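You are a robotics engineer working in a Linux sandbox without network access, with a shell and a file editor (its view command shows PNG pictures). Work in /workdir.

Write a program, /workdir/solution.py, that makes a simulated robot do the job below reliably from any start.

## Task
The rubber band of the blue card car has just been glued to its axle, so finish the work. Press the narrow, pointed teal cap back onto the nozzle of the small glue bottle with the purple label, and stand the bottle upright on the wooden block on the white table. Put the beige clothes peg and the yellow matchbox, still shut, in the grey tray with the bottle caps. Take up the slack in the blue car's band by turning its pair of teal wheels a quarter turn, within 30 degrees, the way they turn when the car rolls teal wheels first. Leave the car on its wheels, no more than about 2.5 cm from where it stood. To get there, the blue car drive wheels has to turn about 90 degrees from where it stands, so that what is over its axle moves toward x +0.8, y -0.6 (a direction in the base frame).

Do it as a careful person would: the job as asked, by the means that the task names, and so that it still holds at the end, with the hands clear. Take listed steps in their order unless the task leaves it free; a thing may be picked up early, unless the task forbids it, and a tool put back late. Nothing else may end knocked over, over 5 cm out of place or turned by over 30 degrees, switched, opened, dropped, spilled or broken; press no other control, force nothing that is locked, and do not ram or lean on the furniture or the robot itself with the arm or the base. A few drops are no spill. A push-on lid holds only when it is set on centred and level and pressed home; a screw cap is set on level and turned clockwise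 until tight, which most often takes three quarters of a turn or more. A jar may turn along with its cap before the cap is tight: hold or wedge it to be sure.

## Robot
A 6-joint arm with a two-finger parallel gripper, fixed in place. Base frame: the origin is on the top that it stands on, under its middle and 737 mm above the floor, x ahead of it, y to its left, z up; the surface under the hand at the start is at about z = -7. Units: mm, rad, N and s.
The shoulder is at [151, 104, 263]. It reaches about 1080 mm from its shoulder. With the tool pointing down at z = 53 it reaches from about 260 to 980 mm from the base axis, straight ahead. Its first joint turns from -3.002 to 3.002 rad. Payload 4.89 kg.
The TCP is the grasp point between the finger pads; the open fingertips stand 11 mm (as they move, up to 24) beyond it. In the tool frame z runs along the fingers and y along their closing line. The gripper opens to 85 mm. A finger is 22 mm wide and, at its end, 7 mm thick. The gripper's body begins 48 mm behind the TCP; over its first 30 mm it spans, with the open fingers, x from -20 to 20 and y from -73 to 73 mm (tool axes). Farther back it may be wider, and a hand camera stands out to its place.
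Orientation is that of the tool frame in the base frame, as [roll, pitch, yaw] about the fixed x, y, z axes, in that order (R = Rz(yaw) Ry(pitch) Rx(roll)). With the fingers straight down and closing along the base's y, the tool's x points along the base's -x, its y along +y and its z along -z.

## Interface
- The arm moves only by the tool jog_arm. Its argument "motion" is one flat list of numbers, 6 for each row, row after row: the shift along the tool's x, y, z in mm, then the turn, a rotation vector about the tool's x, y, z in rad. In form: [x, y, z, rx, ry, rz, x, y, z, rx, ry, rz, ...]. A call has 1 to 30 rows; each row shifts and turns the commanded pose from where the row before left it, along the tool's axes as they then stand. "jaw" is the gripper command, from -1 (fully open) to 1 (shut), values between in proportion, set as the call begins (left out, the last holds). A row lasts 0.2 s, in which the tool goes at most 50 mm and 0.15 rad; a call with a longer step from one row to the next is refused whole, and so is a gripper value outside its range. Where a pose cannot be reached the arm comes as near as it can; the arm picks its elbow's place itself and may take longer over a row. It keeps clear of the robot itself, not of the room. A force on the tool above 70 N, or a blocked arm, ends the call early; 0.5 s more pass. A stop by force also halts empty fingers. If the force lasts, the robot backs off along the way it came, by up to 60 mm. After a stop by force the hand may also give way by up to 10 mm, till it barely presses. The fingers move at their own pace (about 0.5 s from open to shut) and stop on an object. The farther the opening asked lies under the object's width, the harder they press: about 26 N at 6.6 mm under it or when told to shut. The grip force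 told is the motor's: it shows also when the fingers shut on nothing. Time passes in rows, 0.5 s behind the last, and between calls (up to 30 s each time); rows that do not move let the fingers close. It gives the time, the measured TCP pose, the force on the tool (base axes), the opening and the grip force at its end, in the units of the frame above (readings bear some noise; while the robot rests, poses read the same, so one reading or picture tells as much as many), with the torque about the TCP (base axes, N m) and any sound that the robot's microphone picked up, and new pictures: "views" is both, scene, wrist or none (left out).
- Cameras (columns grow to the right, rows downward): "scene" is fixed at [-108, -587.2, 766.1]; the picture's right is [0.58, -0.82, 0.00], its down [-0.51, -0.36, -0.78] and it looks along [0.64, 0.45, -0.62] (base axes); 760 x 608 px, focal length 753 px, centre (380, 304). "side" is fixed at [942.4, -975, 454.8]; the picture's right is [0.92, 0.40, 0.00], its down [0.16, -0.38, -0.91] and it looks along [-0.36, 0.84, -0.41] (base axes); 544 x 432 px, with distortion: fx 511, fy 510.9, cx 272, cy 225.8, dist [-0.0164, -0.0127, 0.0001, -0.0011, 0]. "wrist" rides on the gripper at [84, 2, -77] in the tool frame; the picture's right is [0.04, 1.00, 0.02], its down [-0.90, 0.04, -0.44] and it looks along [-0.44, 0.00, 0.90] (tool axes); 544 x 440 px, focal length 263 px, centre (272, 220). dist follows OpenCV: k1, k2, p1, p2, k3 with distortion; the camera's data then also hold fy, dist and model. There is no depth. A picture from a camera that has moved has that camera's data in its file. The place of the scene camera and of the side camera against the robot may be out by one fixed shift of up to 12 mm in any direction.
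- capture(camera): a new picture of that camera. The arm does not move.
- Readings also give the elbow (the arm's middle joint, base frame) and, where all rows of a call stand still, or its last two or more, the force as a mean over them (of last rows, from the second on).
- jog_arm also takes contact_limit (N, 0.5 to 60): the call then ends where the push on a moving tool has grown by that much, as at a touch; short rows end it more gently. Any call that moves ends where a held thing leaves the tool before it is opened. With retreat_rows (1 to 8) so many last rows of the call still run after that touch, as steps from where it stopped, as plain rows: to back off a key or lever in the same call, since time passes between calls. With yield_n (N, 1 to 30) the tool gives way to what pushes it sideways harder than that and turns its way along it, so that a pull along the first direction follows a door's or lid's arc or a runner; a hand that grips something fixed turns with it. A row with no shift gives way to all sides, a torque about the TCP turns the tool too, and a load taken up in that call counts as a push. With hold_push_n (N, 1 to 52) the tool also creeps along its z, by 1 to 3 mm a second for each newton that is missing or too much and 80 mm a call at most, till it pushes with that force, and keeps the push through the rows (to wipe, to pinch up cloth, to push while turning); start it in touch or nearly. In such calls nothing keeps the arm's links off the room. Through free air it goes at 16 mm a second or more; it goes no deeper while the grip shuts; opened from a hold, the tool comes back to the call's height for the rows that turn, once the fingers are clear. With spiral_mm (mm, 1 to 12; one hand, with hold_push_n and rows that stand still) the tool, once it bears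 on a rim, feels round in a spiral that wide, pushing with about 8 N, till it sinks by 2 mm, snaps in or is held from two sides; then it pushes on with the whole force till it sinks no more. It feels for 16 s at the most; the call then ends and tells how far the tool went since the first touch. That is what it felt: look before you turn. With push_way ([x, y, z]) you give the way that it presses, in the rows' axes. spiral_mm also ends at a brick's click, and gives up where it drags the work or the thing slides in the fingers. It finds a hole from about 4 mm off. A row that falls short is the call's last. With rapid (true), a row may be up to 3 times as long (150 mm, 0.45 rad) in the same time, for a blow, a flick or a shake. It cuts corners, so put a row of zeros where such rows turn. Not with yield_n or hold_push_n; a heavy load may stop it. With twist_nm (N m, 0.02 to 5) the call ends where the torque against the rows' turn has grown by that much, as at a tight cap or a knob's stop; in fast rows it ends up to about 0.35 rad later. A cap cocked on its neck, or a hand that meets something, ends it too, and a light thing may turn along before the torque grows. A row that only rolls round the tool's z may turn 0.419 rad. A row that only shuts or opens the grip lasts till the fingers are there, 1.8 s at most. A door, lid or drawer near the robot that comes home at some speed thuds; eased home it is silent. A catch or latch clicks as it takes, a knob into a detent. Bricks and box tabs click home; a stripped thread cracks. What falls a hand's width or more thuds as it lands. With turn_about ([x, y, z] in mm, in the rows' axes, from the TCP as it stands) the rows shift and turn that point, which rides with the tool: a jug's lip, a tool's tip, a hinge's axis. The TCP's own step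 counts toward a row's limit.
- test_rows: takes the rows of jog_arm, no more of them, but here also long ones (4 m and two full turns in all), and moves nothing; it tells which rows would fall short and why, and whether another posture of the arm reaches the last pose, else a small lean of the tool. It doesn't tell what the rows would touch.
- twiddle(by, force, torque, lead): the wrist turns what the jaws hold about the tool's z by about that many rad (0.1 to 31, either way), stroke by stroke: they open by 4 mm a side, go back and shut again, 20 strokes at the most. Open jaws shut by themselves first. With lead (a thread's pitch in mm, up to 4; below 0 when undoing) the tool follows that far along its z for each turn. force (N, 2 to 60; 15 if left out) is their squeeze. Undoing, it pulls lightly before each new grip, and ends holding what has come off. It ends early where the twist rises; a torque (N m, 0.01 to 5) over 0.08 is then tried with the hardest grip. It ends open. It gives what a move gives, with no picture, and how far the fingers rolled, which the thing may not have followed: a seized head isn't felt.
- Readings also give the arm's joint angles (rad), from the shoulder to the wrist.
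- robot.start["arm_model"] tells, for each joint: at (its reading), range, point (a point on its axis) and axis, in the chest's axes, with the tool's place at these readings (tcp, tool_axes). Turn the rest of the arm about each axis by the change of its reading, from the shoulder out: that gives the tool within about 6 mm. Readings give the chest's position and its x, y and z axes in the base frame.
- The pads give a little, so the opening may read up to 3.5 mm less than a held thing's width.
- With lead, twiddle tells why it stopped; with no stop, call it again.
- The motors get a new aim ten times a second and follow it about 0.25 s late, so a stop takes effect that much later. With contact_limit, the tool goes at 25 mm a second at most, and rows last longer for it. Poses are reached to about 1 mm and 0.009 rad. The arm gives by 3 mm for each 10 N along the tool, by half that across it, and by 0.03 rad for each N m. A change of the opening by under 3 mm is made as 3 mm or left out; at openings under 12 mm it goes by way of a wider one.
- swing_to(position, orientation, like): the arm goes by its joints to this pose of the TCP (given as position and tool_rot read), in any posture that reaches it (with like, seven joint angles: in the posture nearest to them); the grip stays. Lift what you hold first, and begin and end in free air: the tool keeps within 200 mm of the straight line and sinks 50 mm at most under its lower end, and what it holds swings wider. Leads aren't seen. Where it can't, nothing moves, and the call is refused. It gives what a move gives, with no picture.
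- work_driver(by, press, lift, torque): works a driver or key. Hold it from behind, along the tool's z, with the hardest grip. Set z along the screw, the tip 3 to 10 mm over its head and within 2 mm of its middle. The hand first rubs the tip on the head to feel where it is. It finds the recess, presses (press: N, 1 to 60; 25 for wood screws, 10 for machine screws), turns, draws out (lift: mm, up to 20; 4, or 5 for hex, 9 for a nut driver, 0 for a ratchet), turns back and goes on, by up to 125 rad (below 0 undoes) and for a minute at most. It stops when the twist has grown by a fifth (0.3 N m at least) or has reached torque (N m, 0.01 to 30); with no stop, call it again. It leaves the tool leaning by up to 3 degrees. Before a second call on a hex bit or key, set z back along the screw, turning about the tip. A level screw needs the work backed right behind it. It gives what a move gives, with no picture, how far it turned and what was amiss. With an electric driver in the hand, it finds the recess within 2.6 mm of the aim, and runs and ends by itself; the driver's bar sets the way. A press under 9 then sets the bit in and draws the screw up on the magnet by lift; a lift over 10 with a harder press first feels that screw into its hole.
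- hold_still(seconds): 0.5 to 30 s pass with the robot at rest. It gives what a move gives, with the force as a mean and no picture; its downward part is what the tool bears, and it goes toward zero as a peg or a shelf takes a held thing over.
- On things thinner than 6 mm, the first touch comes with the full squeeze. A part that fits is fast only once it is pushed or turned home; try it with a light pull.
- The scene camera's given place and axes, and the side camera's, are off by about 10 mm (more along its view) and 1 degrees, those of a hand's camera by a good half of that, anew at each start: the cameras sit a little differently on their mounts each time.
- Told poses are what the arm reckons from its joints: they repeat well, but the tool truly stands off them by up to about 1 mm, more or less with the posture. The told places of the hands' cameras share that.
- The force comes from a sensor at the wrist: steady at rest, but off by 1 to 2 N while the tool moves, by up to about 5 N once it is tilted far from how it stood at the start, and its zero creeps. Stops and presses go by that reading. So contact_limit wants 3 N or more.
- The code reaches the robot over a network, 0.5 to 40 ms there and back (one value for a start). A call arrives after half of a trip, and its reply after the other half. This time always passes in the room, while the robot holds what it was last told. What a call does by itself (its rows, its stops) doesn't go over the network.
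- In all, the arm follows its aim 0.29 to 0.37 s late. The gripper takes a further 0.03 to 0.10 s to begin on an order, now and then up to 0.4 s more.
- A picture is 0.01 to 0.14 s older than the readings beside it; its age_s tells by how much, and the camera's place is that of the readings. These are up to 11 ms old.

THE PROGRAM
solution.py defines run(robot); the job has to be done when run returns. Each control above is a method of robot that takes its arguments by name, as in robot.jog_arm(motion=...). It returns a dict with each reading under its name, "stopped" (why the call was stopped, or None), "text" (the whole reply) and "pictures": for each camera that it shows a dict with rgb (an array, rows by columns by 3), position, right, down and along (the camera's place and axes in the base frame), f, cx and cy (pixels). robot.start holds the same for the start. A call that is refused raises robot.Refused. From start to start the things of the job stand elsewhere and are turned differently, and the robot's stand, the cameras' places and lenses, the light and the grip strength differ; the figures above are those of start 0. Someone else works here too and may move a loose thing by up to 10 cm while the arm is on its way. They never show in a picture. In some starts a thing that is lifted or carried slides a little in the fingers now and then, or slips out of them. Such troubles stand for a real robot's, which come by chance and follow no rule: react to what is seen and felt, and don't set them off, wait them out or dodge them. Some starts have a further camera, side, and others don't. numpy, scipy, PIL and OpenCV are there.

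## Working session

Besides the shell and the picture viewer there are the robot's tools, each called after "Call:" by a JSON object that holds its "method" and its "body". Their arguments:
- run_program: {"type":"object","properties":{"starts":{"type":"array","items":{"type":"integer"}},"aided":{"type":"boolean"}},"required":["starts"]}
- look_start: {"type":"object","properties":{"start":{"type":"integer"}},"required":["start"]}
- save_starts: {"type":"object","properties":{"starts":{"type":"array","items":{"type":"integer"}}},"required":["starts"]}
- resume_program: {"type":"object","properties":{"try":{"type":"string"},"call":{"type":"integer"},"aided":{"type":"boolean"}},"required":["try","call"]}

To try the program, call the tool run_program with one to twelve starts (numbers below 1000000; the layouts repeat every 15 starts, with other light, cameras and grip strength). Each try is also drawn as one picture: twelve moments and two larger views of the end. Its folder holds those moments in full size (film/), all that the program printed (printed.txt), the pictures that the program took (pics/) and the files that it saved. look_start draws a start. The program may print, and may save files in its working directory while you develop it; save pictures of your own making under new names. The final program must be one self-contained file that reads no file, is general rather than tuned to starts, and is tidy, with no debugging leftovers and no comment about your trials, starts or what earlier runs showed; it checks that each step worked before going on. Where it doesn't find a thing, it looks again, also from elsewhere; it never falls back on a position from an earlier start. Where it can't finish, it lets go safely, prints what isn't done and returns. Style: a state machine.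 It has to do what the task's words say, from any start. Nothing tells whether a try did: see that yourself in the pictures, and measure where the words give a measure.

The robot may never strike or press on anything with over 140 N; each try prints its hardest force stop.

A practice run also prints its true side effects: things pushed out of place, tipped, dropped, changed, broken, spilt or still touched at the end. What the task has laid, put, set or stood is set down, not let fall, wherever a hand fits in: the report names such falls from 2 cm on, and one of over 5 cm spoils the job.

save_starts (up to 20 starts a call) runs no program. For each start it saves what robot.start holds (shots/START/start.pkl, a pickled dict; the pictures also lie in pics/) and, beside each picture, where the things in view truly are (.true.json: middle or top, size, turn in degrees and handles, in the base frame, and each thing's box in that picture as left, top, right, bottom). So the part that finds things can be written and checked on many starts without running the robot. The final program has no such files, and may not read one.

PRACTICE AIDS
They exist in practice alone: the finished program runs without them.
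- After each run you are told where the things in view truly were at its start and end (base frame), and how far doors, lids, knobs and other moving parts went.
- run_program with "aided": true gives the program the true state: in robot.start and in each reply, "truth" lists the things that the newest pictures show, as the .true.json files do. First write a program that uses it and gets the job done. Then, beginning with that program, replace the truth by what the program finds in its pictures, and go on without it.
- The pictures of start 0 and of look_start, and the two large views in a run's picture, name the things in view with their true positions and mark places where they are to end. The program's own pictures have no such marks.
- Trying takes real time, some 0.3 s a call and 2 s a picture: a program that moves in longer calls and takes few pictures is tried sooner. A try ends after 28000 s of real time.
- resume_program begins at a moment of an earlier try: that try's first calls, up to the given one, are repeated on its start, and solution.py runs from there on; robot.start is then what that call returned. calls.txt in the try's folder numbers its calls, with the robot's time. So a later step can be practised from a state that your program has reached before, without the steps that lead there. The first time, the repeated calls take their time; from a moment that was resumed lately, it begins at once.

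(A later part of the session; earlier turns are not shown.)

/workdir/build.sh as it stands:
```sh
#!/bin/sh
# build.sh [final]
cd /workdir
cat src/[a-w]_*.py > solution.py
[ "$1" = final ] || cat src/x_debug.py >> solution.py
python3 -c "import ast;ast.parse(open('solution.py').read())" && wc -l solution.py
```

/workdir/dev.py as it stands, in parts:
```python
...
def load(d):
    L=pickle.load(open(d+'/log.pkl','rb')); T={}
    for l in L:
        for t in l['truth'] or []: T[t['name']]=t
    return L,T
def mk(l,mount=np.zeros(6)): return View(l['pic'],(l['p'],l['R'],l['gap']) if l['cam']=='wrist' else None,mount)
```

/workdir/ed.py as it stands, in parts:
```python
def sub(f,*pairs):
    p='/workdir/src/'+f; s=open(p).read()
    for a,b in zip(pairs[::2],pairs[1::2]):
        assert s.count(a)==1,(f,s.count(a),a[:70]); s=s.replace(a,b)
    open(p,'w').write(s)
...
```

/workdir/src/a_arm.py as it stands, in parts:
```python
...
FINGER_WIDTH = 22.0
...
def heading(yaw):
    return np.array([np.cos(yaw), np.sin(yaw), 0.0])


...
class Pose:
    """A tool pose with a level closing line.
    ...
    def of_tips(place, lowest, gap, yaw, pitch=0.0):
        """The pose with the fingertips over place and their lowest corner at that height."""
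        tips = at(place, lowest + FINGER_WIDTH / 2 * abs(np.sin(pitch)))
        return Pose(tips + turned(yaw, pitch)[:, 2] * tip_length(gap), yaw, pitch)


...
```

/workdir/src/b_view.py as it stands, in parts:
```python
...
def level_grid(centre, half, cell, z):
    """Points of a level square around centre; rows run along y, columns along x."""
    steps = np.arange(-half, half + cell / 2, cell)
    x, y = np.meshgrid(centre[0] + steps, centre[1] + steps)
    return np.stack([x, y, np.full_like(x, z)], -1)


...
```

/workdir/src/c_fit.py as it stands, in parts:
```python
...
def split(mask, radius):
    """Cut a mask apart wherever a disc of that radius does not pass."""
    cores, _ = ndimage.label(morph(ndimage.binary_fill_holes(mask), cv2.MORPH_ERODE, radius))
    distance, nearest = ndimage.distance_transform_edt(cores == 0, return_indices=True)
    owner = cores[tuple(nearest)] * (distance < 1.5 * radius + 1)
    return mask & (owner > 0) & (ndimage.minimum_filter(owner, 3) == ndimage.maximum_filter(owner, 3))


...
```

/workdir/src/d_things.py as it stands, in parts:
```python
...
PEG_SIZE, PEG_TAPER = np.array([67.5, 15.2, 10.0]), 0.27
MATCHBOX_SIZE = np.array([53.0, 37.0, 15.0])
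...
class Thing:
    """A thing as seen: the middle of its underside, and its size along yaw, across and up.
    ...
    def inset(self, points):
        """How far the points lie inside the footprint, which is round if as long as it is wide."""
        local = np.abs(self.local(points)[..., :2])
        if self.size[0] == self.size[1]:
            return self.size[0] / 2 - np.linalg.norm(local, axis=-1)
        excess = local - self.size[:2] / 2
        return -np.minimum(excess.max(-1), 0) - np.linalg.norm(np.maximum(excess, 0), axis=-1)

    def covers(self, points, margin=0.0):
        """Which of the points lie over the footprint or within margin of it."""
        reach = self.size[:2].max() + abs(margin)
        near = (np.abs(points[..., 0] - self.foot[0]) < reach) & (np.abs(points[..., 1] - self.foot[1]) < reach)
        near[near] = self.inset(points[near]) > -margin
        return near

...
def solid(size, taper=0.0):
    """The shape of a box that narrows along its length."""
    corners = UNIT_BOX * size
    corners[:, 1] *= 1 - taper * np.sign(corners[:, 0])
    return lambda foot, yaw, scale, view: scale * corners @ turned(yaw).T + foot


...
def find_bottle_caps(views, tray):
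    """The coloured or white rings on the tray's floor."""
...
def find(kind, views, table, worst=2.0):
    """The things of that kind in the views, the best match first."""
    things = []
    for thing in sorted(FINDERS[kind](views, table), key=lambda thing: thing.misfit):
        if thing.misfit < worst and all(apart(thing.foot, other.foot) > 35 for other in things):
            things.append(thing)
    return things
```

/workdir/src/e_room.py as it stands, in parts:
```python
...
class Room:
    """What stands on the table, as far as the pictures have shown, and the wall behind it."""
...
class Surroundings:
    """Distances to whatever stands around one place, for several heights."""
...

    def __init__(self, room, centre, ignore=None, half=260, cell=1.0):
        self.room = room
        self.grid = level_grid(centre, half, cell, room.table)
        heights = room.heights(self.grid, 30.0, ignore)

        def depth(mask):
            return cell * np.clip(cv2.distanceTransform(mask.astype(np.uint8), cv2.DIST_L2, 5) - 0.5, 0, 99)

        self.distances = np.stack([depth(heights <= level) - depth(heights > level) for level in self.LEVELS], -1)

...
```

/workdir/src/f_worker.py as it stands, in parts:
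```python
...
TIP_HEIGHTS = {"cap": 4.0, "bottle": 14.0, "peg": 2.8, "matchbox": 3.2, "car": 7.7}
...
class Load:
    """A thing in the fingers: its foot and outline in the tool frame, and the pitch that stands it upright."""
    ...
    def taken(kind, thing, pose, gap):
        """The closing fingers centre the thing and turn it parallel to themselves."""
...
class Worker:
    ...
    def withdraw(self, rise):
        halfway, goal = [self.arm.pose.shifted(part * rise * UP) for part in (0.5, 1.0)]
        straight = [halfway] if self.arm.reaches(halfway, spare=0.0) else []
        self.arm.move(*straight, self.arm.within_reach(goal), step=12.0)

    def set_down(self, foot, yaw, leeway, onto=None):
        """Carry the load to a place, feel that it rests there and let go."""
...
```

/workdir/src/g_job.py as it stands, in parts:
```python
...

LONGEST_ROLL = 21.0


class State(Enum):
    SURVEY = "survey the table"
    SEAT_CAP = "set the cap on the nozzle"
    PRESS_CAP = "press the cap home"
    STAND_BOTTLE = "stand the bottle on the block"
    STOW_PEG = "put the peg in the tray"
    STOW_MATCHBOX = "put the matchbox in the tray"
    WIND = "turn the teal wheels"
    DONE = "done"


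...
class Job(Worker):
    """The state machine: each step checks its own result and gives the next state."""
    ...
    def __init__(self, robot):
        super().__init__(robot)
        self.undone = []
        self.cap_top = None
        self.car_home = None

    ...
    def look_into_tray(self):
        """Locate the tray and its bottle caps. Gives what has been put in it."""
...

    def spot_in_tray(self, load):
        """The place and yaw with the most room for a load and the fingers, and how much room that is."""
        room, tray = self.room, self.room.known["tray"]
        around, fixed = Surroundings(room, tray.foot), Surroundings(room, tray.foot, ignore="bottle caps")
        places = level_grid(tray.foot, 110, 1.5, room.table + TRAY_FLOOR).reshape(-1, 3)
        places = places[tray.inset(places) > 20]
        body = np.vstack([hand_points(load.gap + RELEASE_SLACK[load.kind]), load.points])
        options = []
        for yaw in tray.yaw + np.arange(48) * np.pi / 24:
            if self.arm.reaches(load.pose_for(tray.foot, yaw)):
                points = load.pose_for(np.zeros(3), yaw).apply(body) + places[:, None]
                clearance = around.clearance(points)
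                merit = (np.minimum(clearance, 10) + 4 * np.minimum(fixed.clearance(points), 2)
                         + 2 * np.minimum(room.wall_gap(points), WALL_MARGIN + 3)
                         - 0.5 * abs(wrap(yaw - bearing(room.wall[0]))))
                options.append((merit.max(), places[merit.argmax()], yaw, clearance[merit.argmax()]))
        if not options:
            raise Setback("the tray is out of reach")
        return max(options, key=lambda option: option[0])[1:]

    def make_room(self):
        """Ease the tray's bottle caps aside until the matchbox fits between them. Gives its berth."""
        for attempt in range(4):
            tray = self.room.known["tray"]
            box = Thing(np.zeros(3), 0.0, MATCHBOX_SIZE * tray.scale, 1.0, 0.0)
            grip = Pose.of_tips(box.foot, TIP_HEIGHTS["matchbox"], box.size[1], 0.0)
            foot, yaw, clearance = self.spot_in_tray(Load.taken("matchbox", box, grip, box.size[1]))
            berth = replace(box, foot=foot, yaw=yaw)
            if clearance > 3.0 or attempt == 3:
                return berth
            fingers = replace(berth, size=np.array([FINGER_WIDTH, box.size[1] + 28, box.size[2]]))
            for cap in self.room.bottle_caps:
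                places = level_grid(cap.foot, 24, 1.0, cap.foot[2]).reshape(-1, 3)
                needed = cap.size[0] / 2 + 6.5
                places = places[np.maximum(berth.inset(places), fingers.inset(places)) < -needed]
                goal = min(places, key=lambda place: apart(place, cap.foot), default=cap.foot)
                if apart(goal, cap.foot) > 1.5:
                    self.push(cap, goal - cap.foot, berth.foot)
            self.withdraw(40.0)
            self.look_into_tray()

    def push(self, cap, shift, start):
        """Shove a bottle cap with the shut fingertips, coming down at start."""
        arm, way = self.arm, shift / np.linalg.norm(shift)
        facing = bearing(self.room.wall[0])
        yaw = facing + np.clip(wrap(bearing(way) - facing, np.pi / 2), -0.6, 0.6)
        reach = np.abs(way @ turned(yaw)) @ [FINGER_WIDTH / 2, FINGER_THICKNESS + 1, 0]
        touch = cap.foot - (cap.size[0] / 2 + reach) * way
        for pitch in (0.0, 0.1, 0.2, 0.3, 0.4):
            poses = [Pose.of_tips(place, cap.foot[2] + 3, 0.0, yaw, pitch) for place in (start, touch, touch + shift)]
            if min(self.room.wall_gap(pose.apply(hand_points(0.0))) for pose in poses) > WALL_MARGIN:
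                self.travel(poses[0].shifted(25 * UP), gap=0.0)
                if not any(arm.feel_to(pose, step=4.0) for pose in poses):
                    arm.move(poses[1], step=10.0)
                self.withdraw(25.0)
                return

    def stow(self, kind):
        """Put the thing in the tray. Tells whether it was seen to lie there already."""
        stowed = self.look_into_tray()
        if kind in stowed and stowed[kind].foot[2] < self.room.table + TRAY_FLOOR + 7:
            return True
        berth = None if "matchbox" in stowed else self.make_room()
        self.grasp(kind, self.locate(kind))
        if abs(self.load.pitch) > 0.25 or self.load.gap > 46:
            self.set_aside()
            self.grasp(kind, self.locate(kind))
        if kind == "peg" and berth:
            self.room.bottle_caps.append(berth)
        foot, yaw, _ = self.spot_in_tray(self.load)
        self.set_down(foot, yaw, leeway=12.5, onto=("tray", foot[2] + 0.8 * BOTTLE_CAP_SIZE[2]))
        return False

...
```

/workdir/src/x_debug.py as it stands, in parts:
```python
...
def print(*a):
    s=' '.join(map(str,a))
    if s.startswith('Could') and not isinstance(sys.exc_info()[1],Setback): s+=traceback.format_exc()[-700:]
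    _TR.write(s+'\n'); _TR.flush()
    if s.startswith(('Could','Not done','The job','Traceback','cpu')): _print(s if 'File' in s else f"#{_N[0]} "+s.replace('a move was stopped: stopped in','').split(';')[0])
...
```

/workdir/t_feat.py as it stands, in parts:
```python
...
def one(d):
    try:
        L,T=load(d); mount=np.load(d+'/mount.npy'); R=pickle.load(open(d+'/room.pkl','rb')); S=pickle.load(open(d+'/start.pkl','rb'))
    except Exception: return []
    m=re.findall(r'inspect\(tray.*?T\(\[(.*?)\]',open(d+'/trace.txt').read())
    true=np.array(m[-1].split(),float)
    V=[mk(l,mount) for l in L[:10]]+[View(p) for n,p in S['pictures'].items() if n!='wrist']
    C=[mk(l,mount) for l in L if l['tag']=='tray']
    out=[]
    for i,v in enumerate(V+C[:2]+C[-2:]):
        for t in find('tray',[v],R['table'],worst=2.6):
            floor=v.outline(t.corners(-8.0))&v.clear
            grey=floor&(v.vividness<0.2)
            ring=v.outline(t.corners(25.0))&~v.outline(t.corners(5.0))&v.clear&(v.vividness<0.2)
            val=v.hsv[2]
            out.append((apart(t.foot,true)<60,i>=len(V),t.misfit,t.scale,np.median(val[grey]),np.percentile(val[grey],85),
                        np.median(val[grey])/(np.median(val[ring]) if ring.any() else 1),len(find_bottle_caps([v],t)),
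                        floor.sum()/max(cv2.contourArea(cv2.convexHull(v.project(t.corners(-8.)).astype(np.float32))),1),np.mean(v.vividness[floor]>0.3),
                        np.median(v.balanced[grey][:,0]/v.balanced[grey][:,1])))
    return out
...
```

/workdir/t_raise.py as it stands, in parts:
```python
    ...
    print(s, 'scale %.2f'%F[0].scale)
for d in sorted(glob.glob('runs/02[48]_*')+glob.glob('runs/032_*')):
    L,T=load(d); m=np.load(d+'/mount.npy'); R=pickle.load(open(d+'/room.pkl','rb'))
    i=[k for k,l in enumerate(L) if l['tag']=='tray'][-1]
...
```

View /workdir/v/t.png

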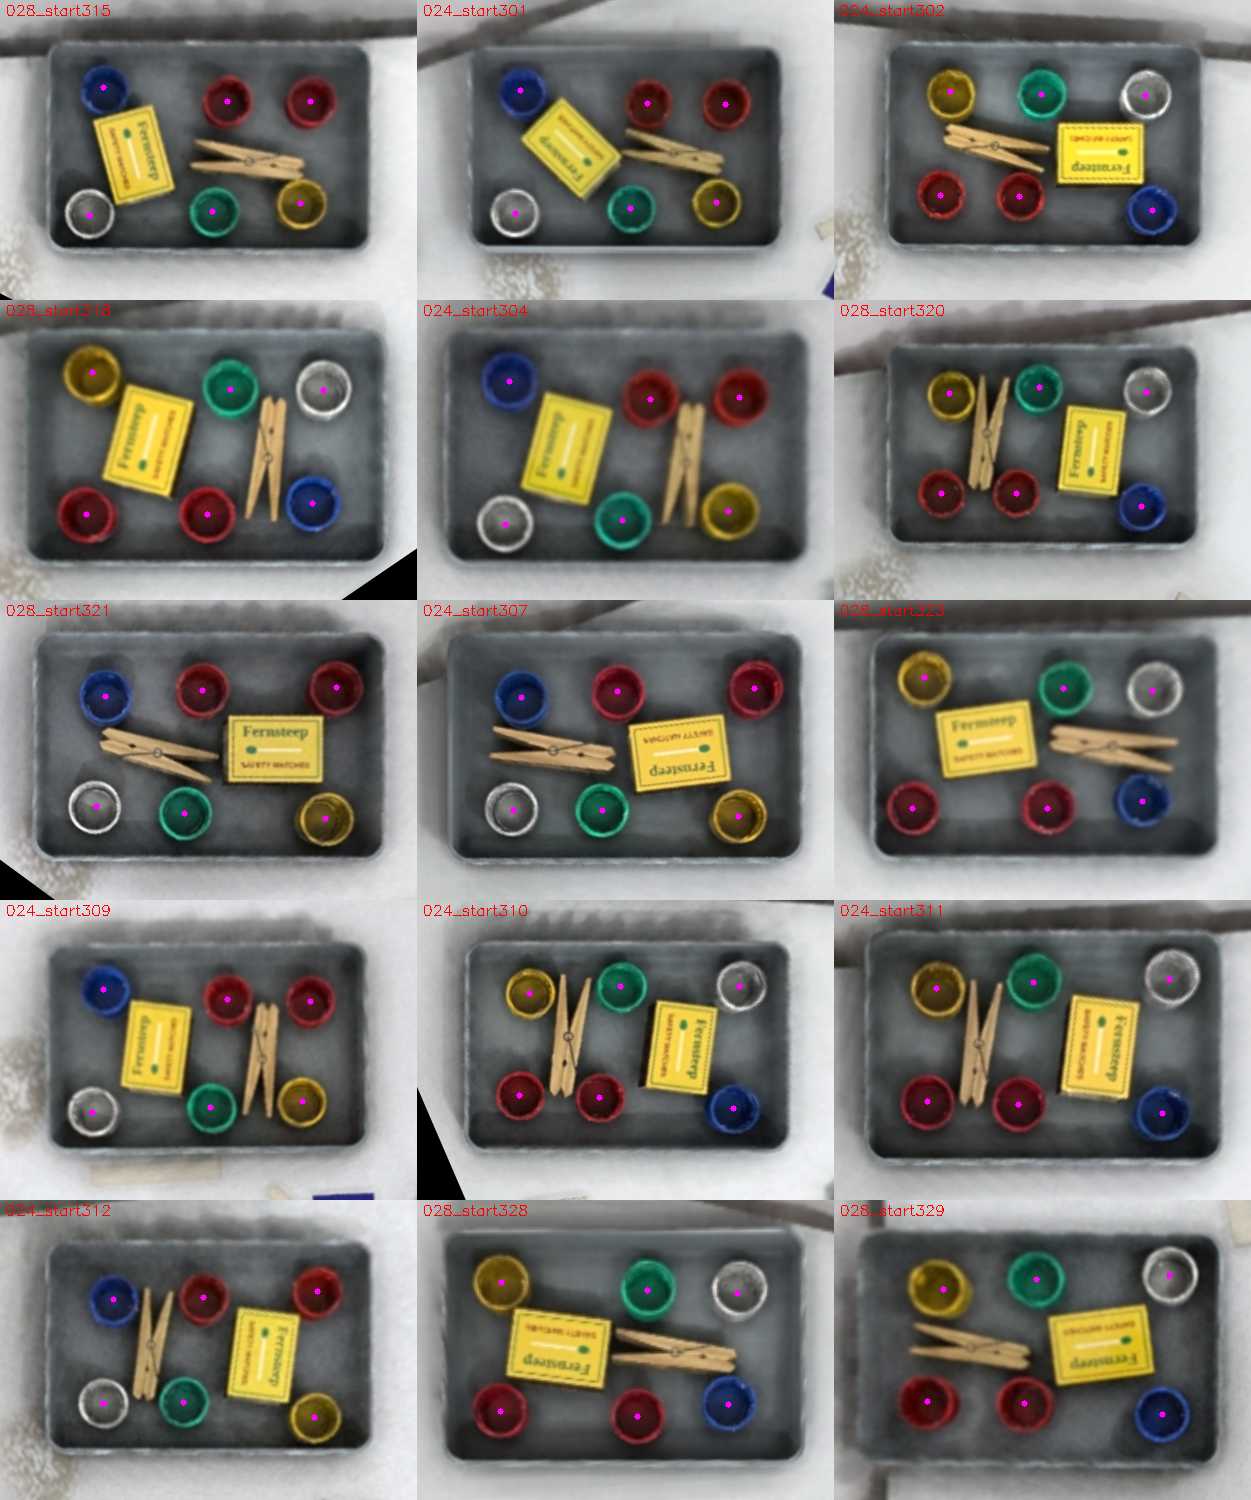

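```bash
cd /workdir; cp -r src src_v1; cat ed.py; cat > e1.py <<'E'
from ed import *
sub('e_room.py','''    def __init__(self, room, centre, ignore=None, half=260, cell=1.0):''','''    def __init__(self, room, centre, ignore=None, reserved=(), half=260, cell=1.0):''',
'''        heights = room.heights(self.grid, 30.0, ignore)
''','''        heights = room.heights(self.grid, 30.0, ignore)
        for space in reserved:
            heights = np.maximum(heights, space.covers(self.grid) * (space.top - room.table))
''')
sub('g_job.py','''LONGEST_ROLL = 21.0
''','''LONGEST_ROLL = 21.0
# The floor space that a thing needs in the tray, whichever way round it is held.
BERTHS = {"peg": PEG_SIZE * [1, 1 + PEG_TAPER, 1], "matchbox": MATCHBOX_SIZE}
''',
'''    def spot_in_tray(self, load):''','''    def spot_in_tray(self, load, reserved):''',
'''        around, fixed = Surroundings(room, tray.foot), Surroundings(room, tray.foot, ignore="bottle caps")
''','''        around = Surroundings(room, tray.foot, reserved=reserved)
        fixed = Surroundings(room, tray.foot, ignore="bottle caps")
''',
'''        berth = None if "matchbox" in stowed else self.make_room()
''','''        reserved = self.make_room("matchbox") if kind == "peg" and "matchbox" not in stowed else ()
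        if kind not in stowed:
            self.make_room(kind, reserved)
''',
'''        if kind == "peg" and berth:
            self.room.bottle_caps.append(berth)
        foot, yaw, _ = self.spot_in_tray(self.load)
        self.set_down(foot, yaw, leeway=12.5,''','''        foot, yaw, _ = self.spot_in_tray(self.load, reserved)
        self.set_down(foot, yaw, leeway=8.0,''')
s=open('src/g_job.py').read()
a=s.index('    def make_room(self):'); b=s.index('    def push(self')
s=s[:a]+'''    def make_room(self, kind, reserved=()):
        """Ease the tray's bottle caps aside until the thing fits in. Gives the space for it and the fingers."""
        for attempt in range(4):
            tray = self.room.known["tray"]
            box = Thing(np.zeros(3), 0.0, BERTHS[kind] * tray.scale, 1.0, 0.0)
            grip = Pose.of_tips(box.foot, TIP_HEIGHTS[kind], box.size[1], 0.0)
            foot, yaw, clearance = self.spot_in_tray(Load.taken(kind, box, grip, box.size[1]), reserved)
            berth = replace(box, foot=foot, yaw=yaw)
            needed = berth, replace(berth, size=np.array([FINGER_WIDTH, box.size[1] + 24, box.size[2]]))
            shifts = [(cap, self.way_out(cap, needed + reserved)) for cap in self.room.bottle_caps]
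            shifts = [(cap, shift) for cap, shift in shifts if np.linalg.norm(shift) > 1.5]
            if clearance > 3.0 or attempt == 3 or not shifts:
                return needed
            for cap, shift in shifts:
                self.push(cap, shift, berth.foot)
            self.withdraw(40.0)
            self.look_into_tray()

    def way_out(self, cap, spaces):
        """The shortest shift within the tray that takes a bottle cap well clear of the spaces."""
        radius, places = cap.size[0] / 2, level_grid(cap.foot, 24, 1.0, cap.foot[2]).reshape(-1, 3)
        spare = np.minimum(-np.max([space.inset(places) for space in spaces], 0) - radius, 6.5)
        jammed = np.maximum(radius + 4 - self.room.known["tray"].inset(places), 0)
        return places[np.argmax(spare - 2 * jammed - np.linalg.norm(places - cap.foot, axis=1) / 4)] - cap.foot

'''+s[b:]
open('src/g_job.py','w').write(s)
E
python3 e1.py; grep -n "def level_grid" -A6 src/b_view.py
cat > t_room.py <<'E'
from dev import *
from multiprocessing import Pool
class Rb: pass
def one(d):
    L,T=load(d); m=np.load(d+'/mount.npy'); R=pickle.load(open(d+'/room.pkl','rb'))
    idx=[k for k,l in enumerate(L) if l['tag']=='tray']
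    V=[mk(L[k],m) for k in idx[:2]]
    F=find('tray',V,R['table'])
    if not F:
        V=[mk(L[k],m) for k in idx[2:4]]; F=find('tray',V,R['table'])
    tr=F[0]
    rb=Rb(); rb.start=pickle.load(open(d+'/start.pkl','rb'))
    j=Job(rb); j.room=Room(R['hub'],R['table']); j.room.littered[:]=False; j.room.solid[:]=False; j.room.wall=R['wall']
    j.room.known['tray']=tr; j.room.bottle_caps=find_bottle_caps(V,tr); P=[]
    def push(cap,shift,start):
        P.append(round(float(np.linalg.norm(shift)))); j.room.bottle_caps=[replace(c,foot=c.foot+shift) if c is cap else c for c in j.room.bottle_caps]
    j.push=push; j.withdraw=lambda r:None; j.look_into_tray=lambda:P.append('|')
    res=j.make_room('matchbox'); P.append('#'); j.make_room('peg',res); out=[]
    for yaw in (0,np.pi):
        peg=Thing(np.zeros(3),yaw,PEG_SIZE*tr.scale*1.05,1,0,taper=PEG_TAPER)
        ld=Load.taken('peg',peg,Pose.of_tips(5*heading(yaw),2.8,peg.size[1],0.),peg.size[1])
        f,y,c=j.spot_in_tray(ld,res)
        j.room.known['peg']=replace(peg,foot=f,yaw=y)
        box=Thing(np.zeros(3),0,MATCHBOX_SIZE*tr.scale,1,0)
        c2=j.spot_in_tray(Load.taken('matchbox',box,Pose.of_tips(box.foot,3.2,box.size[1],0.),box.size[1]),())[2]
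        del j.room.known['peg']; out.append(f"peg {c:.1f} mb {c2:.1f}")
    return f"{d[5:]} L{int(d.split('start')[1])%15} {' '.join(map(str,P))}  {out}"
with Pool(4) as p:
    for r in p.imap(one,sorted(glob.glob('runs/02[48]_*')+glob.glob('runs/032_*'))): print(r)
E
nproc; time python3 t_room.py
```

```text
def sub(f,*pairs):
    p='/workdir/src/'+f; s=open(p).read()
    for a,b in zip(pairs[::2],pairs[1::2]):
        assert s.count(a)==1,(f,s.count(a),a[:70]); s=s.replace(a,b)
    open(p,'w').write(s)
def span(f,a,b,new):
    p='/workdir/src/'+f; s=open(p).read(); i=s.index(a); j=s.index(b,i+1) if b else len(s)
    open(p,'w').write(s[:i]+new+s[j:])
114:def level_grid(centre, half, cell, z):
115-    """Points of a level square around centre; rows run along y, columns along x."""
116-    steps = np.arange(-half, half + cell / 2, cell)
117-    x, y = np.meshgrid(centre[0] + steps, centre[1] + steps)
118-    return np.stack([x, y, np.full_like(x, z)], -1)
119-
120-
2
024_start301 L1 10 4 8 8 | # 7 3 6 |  ['peg 5.3 mb 6.1', 'peg 5.3 mb 6.1']
024_start302 L2 10 8 7 9 | # 7 6 |  ['peg 5.1 mb 4.5', 'peg 4.5 mb 6.1']
024_start304 L4 8 9 11 8 | #  ['peg 5.5 mb 5.9', 'peg 5.5 mb 5.9']
024_start307 L7 9 7 8 10 | #  ['peg 5.5 mb 5.7', 'peg 5.5 mb 5.7']
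024_start309 L9 11 9 4 8 | # 10 5 5 3 |  ['peg 5.9 mb 6.5', 'peg 5.7 mb 6.5']
024_start310 L10 7 9 8 8 | # 8 4 7 4 |  ['peg 5.7 mb 6.1', 'peg 6.1 mb 6.1']
024_start311 L11 9 8 8 10 | # 6 5 7 3 |  ['peg 5.9 mb 5.9', 'peg 5.5 mb 5.9']
024_start312 L12 10 8 6 8 | # 6 4 4 |  ['peg 5.9 mb 5.5', 'peg 5.9 mb 5.5']
028_start315 L0 8 6 8 10 | # 7 6 5 |  ['peg 5.3 mb 6.1', 'peg 4.5 mb 6.1']
028_start318 L3 9 7 8 10 | #  ['peg 4.5 mb 6.5', 'peg 4.9 mb 6.5']
028_start320 L5 8 11 4 11 | # 5 10 5 |  ['peg 5.9 mb 6.5', 'peg 6.9 mb 6.5']
028_start321 L6 11 9 7 9 | # 4 2 5 |  ['peg 5.9 mb 5.3', 'peg 5.9 mb 5.3']
028_start323 L8 9 8 9 10 | # 4 |  ['peg 5.7 mb 4.9', 'peg 5.7 mb 4.9']
028_start328 L13 8 8 10 8 | #  ['peg 5.7 mb 5.9', 'peg 5.7 mb 5.9']multiprocessing.pool.RemoteTraceback: 
"""
Traceback (most recent call last):
  File "/workdir/t_room.py", line 11, in one
    tr=F[0]
       ~^^^
IndexError: list index out of range
"""

The above exception was the direct cause of the following exception:

Traceback (most recent call last):
  File "/workdir/t_room.py", line 29, in <module>
    for r in p.imap(one,sorted(glob.glob('runs/02[48]_*')+glob.glob('runs/032_*'))): print(r)
             ~~~~~~^^^^^^^^^^^^^^^^^^^^^^^^^^^^^^^^^^^^^^^^^^^^^^^^^^^^^^^^^^^^^^^^
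IndexError: list index out of range

real	5m42.017s
user	10m47.413s
sys	0m27.037s
```

```bash
cd /workdir; ./build.sh; python3 -c "print([s%15 for s in (2705,8005,8112,8206,8304,8402)])"
```

```text
1777 solution.py
[5, 10, 12, 1, 9, 2]
```

Call:
{"method": "run_program", "body": {"starts": [2705,8005,8112,8206,8304,8402]}}

```text
start 2705: the program ran to its end; ended at 536 s after 281 calls; force stops 0; side effects: none; picture: runs/033_start2705/film.png
truly, at the start (base frame, mm): instant glue bottle middle [661.0, -112.0, 31.0], turned 93.0 degrees; wooden block top top [801.0, -35.0, 20.0], turned 1.0 degrees; beige clothes peg middle [751.0, 49.0, 5.0], turned -174.0 degrees; cap tray middle [194.0, 519.0, 9.0], turned -14.0 degrees; matchbox middle [964.0, 144.0, 7.0], turned -43.0 degrees; blue car drive wheels middle [565.0, 179.0, 13.0], turned to 0.0 degrees (shut 0.0, open 360.0); rubber band car middle [526.0, 180.0, 15.0], turned -5.0 degrees; blue car front wheels middle [488.0, 181.0, 14.0], turned to 0.0 degrees (shut 0.0, open 360.0); pierced orange bottle cap middle [408.0, 332.0, 5.0], turned 42.0 degrees; pierced green bottle cap middle [386.0, 390.0, 5.0], turned 21.0 degrees; wheel and axle middle [332.0, 286.0, 30.0], turned -5.0 degrees; rubber band middle [738.0, 313.0, 0.0]; wheel and axle middle [329.0, 352.0, 30.0], turned 25.0 degrees; matchstick middle [718.0, 145.0, 1.0], turned 49.0 degrees; matchstick middle [762.0, 193.0, 1.0], turned -44.0 degrees; rubber band middle [797.0, 299.0, 0.0]
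truly, at the end (base frame, mm): instant glue bottle middle [802.0, -35.0, 52.0], turned 94.0 degrees; wooden block top top [801.0, -35.0, 20.0], turned 1.0 degrees; beige clothes peg middle [163.0, 526.0, 8.0], turned -120.0 degrees; cap tray middle [194.0, 519.0, 9.0], turned -14.0 degrees; matchbox middle [222.0, 515.0, 10.0], turned 70.0 degrees; blue car drive wheels middle [586.0, 177.0, 13.0], turned to 92.3 degrees (shut 0.0, open 360.0); rubber band car middle [547.0, 178.0, 15.0], turned -5.0 degrees; rubber band middle [567.0, 181.0, 16.0]; blue car front wheels middle [509.0, 179.0, 14.0], turned to 0.7 degrees (shut 0.0, open 360.0); matchstick middle [718.0, 145.0, 1.0], turned 49.0 degrees; matchstick middle [731.0, 136.0, 1.0], turned -6.0 degrees; pierced orange bottle cap middle [408.0, 332.0, 5.0], turned 42.0 degrees; matchstick middle [762.0, 193.0, 1.0], turned -44.0 degrees; rubber band middle [738.0, 313.0, 0.0]; wheel and axle middle [332.0, 286.0, 30.0], turned -5.0 degrees; pierced green bottle cap middle [386.0, 390.0, 5.0], turned 21.0 degrees
truly, parts that move: blue car drive wheels turns from 0 (shut) to 360 (open) degrees: 0 at the start, -2.1 to 92.3 on the way, 92.3 at the end; blue car front wheels turns from 0 (shut) to 360 (open) degrees: 0 at the start, -0.2 to 0.7 on the way, 0.7 at the end; jaw of the beige clothes peg turns from 0 (shut) to 20 (open) degrees: -0 at the start, -0 to -0 on the way, -0 at the end; glue gun switch slides from 0 (shut) to 12 (open) mm: 0 at the start, 0 to 0 on the way, 0 at the end; yellow car front wheels turns from 0 (shut) to 360 (open) degrees: -0 at the start, -0 to -0 on the way, -0 at the end; matchbox tray slides from 0 (shut) to 41 (open) mm: 0 at the start, 0 to 0 on the way, 0 at the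 end; glue gun trigger slides from 0 (shut) to 10 (open) mm: -0 at the start, -0 to -0 on the way, -0 at the end; jaw of the red clothes peg turns from 0 (shut) to 20 (open) degrees: -0 at the start, -0 to -0 on the way, -0 at the end
#281 The job is done.
#281 cpu 74 pics 66

start 8005: the program ran to its end; ended at 490 s after 242 calls; force stops 0; side effects: none; picture: runs/033_start8005/film.png
truly, at the start (base frame, mm): instant glue bottle middle [682.0, -74.0, 23.0], turned 37.0 degrees; wooden block top top [860.0, 80.0, 11.0], turned 7.0 degrees; beige clothes peg middle [862.0, 203.0, -5.0], turned 81.0 degrees; cap tray middle [254.0, 563.0, 0.0], turned 5.0 degrees; matchbox middle [969.0, 157.0, -3.0], turned 161.0 degrees; blue car drive wheels middle [592.0, 277.0, 4.0], turned to 0.0 degrees (shut 0.0, open 360.0); instant glue cap middle [583.0, 74.0, 4.0], turned -38.0 degrees; matchstick middle [744.0, 138.0, -9.0], turned -46.0 degrees; wooden block middle [860.0, 80.0, 1.0], turned 1.0 degrees
truly, at the end (base frame, mm): instant glue bottle middle [860.0, 80.0, 44.0], turned 49.0 degrees; wooden block top top [860.0, 80.0, 11.0], turned 7.0 degrees; beige clothes peg middle [211.0, 568.0, -1.0], turned -3.0 degrees; cap tray middle [254.0, 563.0, 0.0], turned 5.0 degrees; matchbox middle [287.0, 569.0, 1.0], turned -63.0 degrees; blue car drive wheels middle [613.0, 277.0, 4.0], turned to 87.6 degrees (shut 0.0, open 360.0); rubber band car middle [573.0, 274.0, 6.0], turned 1.0 degrees; rubber band middle [594.0, 280.0, 7.0]; blue car front wheels middle [534.0, 271.0, 5.0], turned to -0.8 degrees (shut 0.0, open 360.0); matchstick middle [744.0, 289.0, -9.0], turned 6.0 degrees; pierced orange bottle cap middle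 [408.0, 410.0, -4.0], turned -23.0 degrees; matchstick middle [786.0, 280.0, -9.0], turned 73.0 degrees; matchstick middle [744.0, 138.0, -9.0], turned -46.0 degrees; rubber band middle [758.0, 434.0, -9.0]; matchstick end middle [757.0, 124.0, -9.0], turned -46.0 degrees; pierced green bottle cap middle [414.0, 472.0, -4.0], turned 92.0 degrees
truly, parts that move: blue car drive wheels turns from 0 (shut) to 360 (open) degrees: 0 at the start, -1.1 to 88.5 on the way, 87.6 at the end; blue car front wheels turns from 0 (shut) to 360 (open) degrees: -0 at the start, -0.8 to 0.1 on the way, -0.8 at the end; jaw of the beige clothes peg turns from 0 (shut) to 20 (open) degrees: -0 at the start, -0 to -0 on the way, -0 at the end; matchbox tray slides from 0 (shut) to 42 (open) mm: 0 at the start, 0 to 0 on the way, 0 at the end; jaw of the red clothes peg turns from 0 (shut) to 20 (open) degrees: -0 at the start, -0 to -0 on the way, -0 at the end
#242 The job is done.
#242 cpu 78 pics 57

start 8112: the program ran to its end; ended at 430 s after 215 calls; force stops 0; side effects: none; picture: runs/033_start8112/film.png
truly, at the start (base frame, mm): instant glue bottle middle [465.0, 38.0, 25.0], turned 66.0 degrees; wooden block top top [845.0, -55.0, 14.0], turned -1.0 degrees; beige clothes peg middle [699.0, 201.0, -3.0], turned 100.0 degrees; cap tray middle [212.0, 514.0, 2.0], turned 166.0 degrees; matchbox middle [998.0, 128.0, 0.0], turned -165.0 degrees; blue car drive wheels middle [604.0, 176.0, 6.0], turned to -0.0 degrees (shut 0.0, open 360.0); card offcut middle [354.0, 147.0, -7.0], turned 91.0 degrees; wheel and axle middle [365.0, 296.0, 24.0], turned -7.0 degrees; card offcut middle [311.0, 216.0, -7.0], turned 51.0 degrees; blue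 car front wheels middle [524.0, 181.0, 7.0], turned to -0.0 degrees (shut 0.0, open 360.0); reed sleeve middle [290.0, 298.0, -5.0], turned -83.0 degrees; pierced orange bottle cap middle [435.0, 339.0, -2.0], turned -51.0 degrees; rubber band car middle [564.0, 178.0, 8.0], turned -7.0 degrees; wheel and axle middle [363.0, 365.0, 24.0], turned 23.0 degrees; reed sleeve middle [294.0, 326.0, -5.0], turned -103.0 degrees; card offcut middle [227.0, 228.0, -7.0], turned 21.0 degrees
truly, at the end (base frame, mm): instant glue bottle middle [844.0, -55.0, 46.0], turned 67.0 degrees; wooden block top top [845.0, -55.0, 14.0], turned -1.0 degrees; beige clothes peg middle [175.0, 524.0, 1.0], turned -22.0 degrees; cap tray middle [212.0, 514.0, 2.0], turned 166.0 degrees; matchbox middle [242.0, 501.0, 3.0], turned 173.0 degrees; blue car drive wheels middle [625.0, 174.0, 6.0], turned to 86.1 degrees (shut 0.0, open 360.0); rubber band car middle [584.0, 176.0, 8.0], turned -6.0 degrees; rubber band middle [605.0, 179.0, 9.0]; blue car front wheels middle [545.0, 179.0, 7.0], turned to -2.6 degrees (shut 0.0, open 360.0); matchstick middle [752.0, 91.0, -7.0], turned 26.0 degrees; matchstick middle [727.0, 31.0, -7.0], turned -52.0 degrees; pierced orange bottle cap middle [435.0, 339.0, -2.0], turned -51.0 degrees; matchstick end middle [739.0, 15.0, -7.0], turned -52.0 degrees; matchstick middle [815.0, 124.0, -7.0], turned -2.0 degrees; rubber band middle [790.0, 311.0, -7.0]; card offcut middle [354.0, 147.0, -7.0], turned 91.0 degrees
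truly, parts that move: blue car drive wheels turns from 0 (shut) to 360 (open) degrees: -0 at the start, -1.9 to 89 on the way, 86.1 at the end; blue car front wheels turns from 0 (shut) to 360 (open) degrees: -0 at the start, -2.6 to -0 on the way, -2.6 at the end; jaw of the beige clothes peg turns from 0 (shut) to 20 (open) degrees: -0 at the start, -0 to -0 on the way, -0 at the end; matchbox tray slides from 0 (shut) to 42 (open) mm: 0 at the start, 0 to 0 on the way, 0 at the end; yellow car front wheels turns from 0 (shut) to 360 (open) degrees: -0 at the start, -0 to -0 on the way, -0 at the end; glue gun trigger slides from 0 (shut) to 11 (open) mm: -0 at the start, -0 to -0 on the way, -0 at the end; glue gun switch slides from 0 (shut) to 13 (open) mm: 0 at the start, 0 to 0 on the way, 0 at the end; jaw of the red clothes peg turns from 0 (shut) to 20 (open) degrees: -0 at the start, -0 to -0 on the way, -0 at the end
#215 The job is done.
#215 cpu 69 pics 53

start 8206: the program ran to its end; ended at 484 s after 246 calls; force stops 0; side effects: none; picture: runs/033_start8206/film.png
truly, at the start (base frame, mm): instant glue bottle middle [329.0, -340.0, 29.0], turned -114.0 degrees; wooden block top top [505.0, -427.0, 18.0], turned -37.0 degrees; beige clothes peg middle [534.0, -129.0, 2.0], turned -169.0 degrees; cap tray middle [323.0, 388.0, 7.0], turned 117.0 degrees; matchbox middle [711.0, -437.0, 4.0], turned 16.0 degrees; blue car drive wheels middle [449.0, -111.0, 11.0], turned to 0.0 degrees (shut 0.0, open 360.0); instant glue cap middle [323.0, -243.0, 11.0], turned -95.0 degrees; wooden block middle [505.0, -427.0, 7.0], turned -43.0 degrees; rubber band car middle [419.0, -87.0, 13.0], turned -43.0 degrees; blue car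 front wheels middle [390.0, -62.0, 11.0], turned to 0.0 degrees (shut 0.0, open 360.0)
truly, at the end (base frame, mm): instant glue bottle middle [505.0, -427.0, 49.0], turned -95.0 degrees; wooden block top top [505.0, -427.0, 18.0], turned -37.0 degrees; beige clothes peg middle [311.0, 416.0, 5.0], turned -161.0 degrees; cap tray middle [323.0, 388.0, 7.0], turned 117.0 degrees; matchbox middle [333.0, 361.0, 8.0], turned 117.0 degrees; blue car drive wheels middle [463.0, -125.0, 11.0], turned to 84.9 degrees (shut 0.0, open 360.0); rubber band car middle [433.0, -100.0, 13.0], turned -43.0 degrees; rubber band middle [451.0, -110.0, 13.0]; blue car front wheels middle [404.0, -76.0, 11.0], turned to -4.0 degrees (shut 0.0, open 360.0); matchstick middle [540.0, -223.0, -2.0], turned -43.0 degrees; matchstick middle [468.0, -297.0, -2.0], turned -67.0 degrees; pierced orange bottle cap middle [403.0, 112.0, 3.0], turned -45.0 degrees; rubber band middle [669.0, -112.0, -2.0]; wheel and axle middle [331.0, 117.0, 28.0], turned -43.0 degrees; pierced green bottle cap middle [451.0, 168.0, 3.0], turned -13.0 degrees; matchstick middle [588.0, -310.0, -2.0], turned -99.0 degrees
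truly, parts that move: blue car drive wheels turns from 0 (shut) to 360 (open) degrees: 0 at the start, -3 to 90.9 on the way, 84.9 at the end; blue car front wheels turns from 0 (shut) to 360 (open) degrees: 0 at the start, -4 to 0.2 on the way, -4 at the end; jaw of the beige clothes peg turns from 0 (shut) to 20 (open) degrees: -0 at the start, -0 to -0 on the way, -0 at the end; yellow car front wheels turns from 0 (shut) to 360 (open) degrees: -0 at the start, -0 to -0 on the way, -0 at the end; matchbox tray slides from 0 (shut) to 41 (open) mm: 0 at the start, 0 to 0 on the way, 0 at the end; glue gun switch slides from 0 (shut) to 12 (open) mm: 0 at the start, 0 to 0 on the way, 0 at the end; glue gun trigger slides from 0 (shut) to 10 (open) mm: -0 at the start, -0 to -0 on the way, -0 at the end; jaw of the red clothes peg turns from 0 (shut) to 20 (open) degrees: -0 at the start, -0 to -0 on the way, -0 at the end
#246 The job is done.
#246 cpu 71 pics 55

start 8304: the program ran to its end; ended at 614 s after 285 calls; force stops 0; side effects: none; picture: runs/033_start8304/film.png
truly, at the start (base frame, mm): instant glue bottle middle [418.0, -420.0, 32.0], turned 46.0 degrees; wooden block top top [523.0, -370.0, 21.0], turned -32.0 degrees; beige clothes peg middle [628.0, -260.0, 5.0], turned -108.0 degrees; cap tray middle [282.0, 407.0, 9.0], turned 145.0 degrees; matchbox middle [491.0, -140.0, 7.0], turned -103.0 degrees; blue car drive wheels middle [441.0, -52.0, 14.0], turned to -0.0 degrees (shut 0.0, open 360.0); rubber band car middle [409.0, -30.0, 16.0], turned -38.0 degrees; blue car front wheels middle [377.0, -7.0, 14.0], turned to -0.0 degrees (shut 0.0, open 360.0); pierced orange bottle cap middle [396.0, 171.0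, 5.0], turned -76.0 degrees; wheel and axle middle [303.0, 172.0, 31.0], turned -38.0 degrees; pierced green bottle cap middle [425.0, 231.0, 5.0], turned -50.0 degrees; wheel and axle middle [337.0, 230.0, 31.0], turned -8.0 degrees; matchbox tray middle [491.0, -140.0, 5.0], slid to 0.0 (shut 0.0, open 42.0); card offcut middle [208.0, 112.0, 1.0], turned 19.0 degrees; reed sleeve middle [241.0, 213.0, 3.0], turned 77.0 degrees; reed sleeve middle [259.0, 234.0, 3.0], turned 37.0 degrees
truly, at the end (base frame, mm): instant glue bottle middle [523.0, -370.0, 53.0], turned 53.0 degrees; wooden block top top [524.0, -370.0, 21.0], turned -32.0 degrees; beige clothes peg middle [244.0, 391.0, 9.0], turned -59.0 degrees; cap tray middle [271.0, 383.0, 9.0], turned 144.0 degrees; matchbox middle [296.0, 366.0, 11.0], turned 55.0 degrees; blue car drive wheels middle [458.0, -65.0, 14.0], turned to 86.5 degrees (shut 0.0, open 360.0); rubber band car middle [425.0, -42.0, 16.0], turned -38.0 degrees; rubber band middle [444.0, -51.0, 16.0]; blue car front wheels middle [393.0, -20.0, 14.0], turned to 42.2 degrees (shut 0.0, open 360.0); matchstick middle [502.0, -195.0, 1.0], turned -8.0 degrees; pierced orange bottle cap middle [396.0, 171.0, 5.0], turned -76.0 degrees; rubber band middle [666.0, -35.0, 1.0]; matchstick middle [583.0, -217.0, 1.0], turned -47.0 degrees; wheel and axle middle [303.0, 172.0, 31.0], turned -38.0 degrees; matchstick middle [540.0, -256.0, 1.0], turned -74.0 degrees; pierced green bottle cap middle [425.0, 231.0, 5.0], turned -50.0 degrees
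truly, parts that move: blue car drive wheels turns from 0 (shut) to 360 (open) degrees: -0 at the start, -1.1 to 92.6 on the way, 86.5 at the end; blue car front wheels turns from 0 (shut) to 360 (open) degrees: -0 at the start, -0.7 to 47.1 on the way, 42.2 at the end; matchbox tray slides from 0 (shut) to 42 (open) mm: 0 at the start, 0 to 0 on the way, 0 at the end; jaw of the beige clothes peg turns from 0 (shut) to 20 (open) degrees: -0 at the start, -0 to -0 on the way, -0 at the end; yellow car front wheels turns from 0 (shut) to 360 (open) degrees: -0 at the start, -0 to -0 on the way, -0 at the end
#162 Could not put the peg in the tray:  row 16: the held thing left the tool
#179 Could not put the peg in the tray: the peg has moved
#201 Could not put the peg in the tray:  row 9: the held thing left the tool
#285 The job is done.
#285 cpu 123 pics 74

start 8402: the program ran to its end; ended at 582 s after 289 calls; force stops 0; side effects: none; picture: runs/033_start8402/film.png
truly, at the start (base frame, mm): instant glue bottle middle [330.0, -398.0, 26.0], turned 92.0 degrees; wooden block top top [631.0, -528.0, 14.0], turned -36.0 degrees; beige clothes peg middle [620.0, -383.0, -2.0], turned 19.0 degrees; cap tray middle [487.0, 292.0, 3.0], turned -37.0 degrees; matchbox middle [655.0, -251.0, 1.0], turned 122.0 degrees; blue car drive wheels middle [572.0, -209.0, 7.0], turned to -0.0 degrees (shut 0.0, open 360.0); instant glue cap middle [437.0, -357.0, 7.0], turned -95.0 degrees
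truly, at the end (base frame, mm): instant glue bottle middle [631.0, -527.0, 46.0], turned 103.0 degrees; wooden block top top [631.0, -528.0, 14.0], turned -36.0 degrees; beige clothes peg middle [503.0, 276.0, 2.0], turned 55.0 degrees; cap tray middle [492.0, 304.0, 3.0], turned -37.0 degrees; matchbox middle [465.0, 317.0, 5.0], turned -89.0 degrees; blue car drive wheels middle [588.0, -223.0, 7.0], turned to 91.5 degrees (shut 0.0, open 360.0); rubber band car middle [558.0, -198.0, 9.0], turned -42.0 degrees; rubber band middle [576.0, -208.0, 10.0]; blue car front wheels middle [528.0, -174.0, 8.0], turned to 0.7 degrees (shut 0.0, open 360.0); pierced orange bottle cap middle [546.0, 17.0, -1.0], turned -89.0 degrees; rubber band middle [795.0, -208.0, -6.0]; wheel and axle middle [452.0, 22.0, 25.0], turned -42.0 degrees; matchstick middle [664.0, -423.0, -5.0], turned 0.0 degrees; matchstick end middle [684.0, -423.0, -5.0], turned 0.0 degrees; matchstick middle [768.0, -358.0, -5.0], turned -62.0 degrees; pierced green bottle cap middle [566.0, 70.0, -1.0], turned 15.0 degrees
truly, parts that move: blue car drive wheels turns from 0 (shut) to 360 (open) degrees: -0 at the start, -3.9 to 91.5 on the way, 91.5 at the end; blue car front wheels turns from 0 (shut) to 360 (open) degrees: -0 at the start, -0 to 1.4 on the way, 0.7 at the end; matchbox tray slides from 0 (shut) to 41 (open) mm: 0 at the start, 0 to 0 on the way, 0 at the end; jaw of the beige clothes peg turns from 0 (shut) to 20 (open) degrees: -0 at the start, -0 to -0 on the way, -0 at the end; yellow car front wheels turns from 0 (shut) to 360 (open) degrees: -0 at the start, -0 to -0 on the way, -0 at the end
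#202 Could not put the peg in the tray:  row 16: the held thing left the tool
#289 The job is done.
#289 cpu 90 pics 62
```

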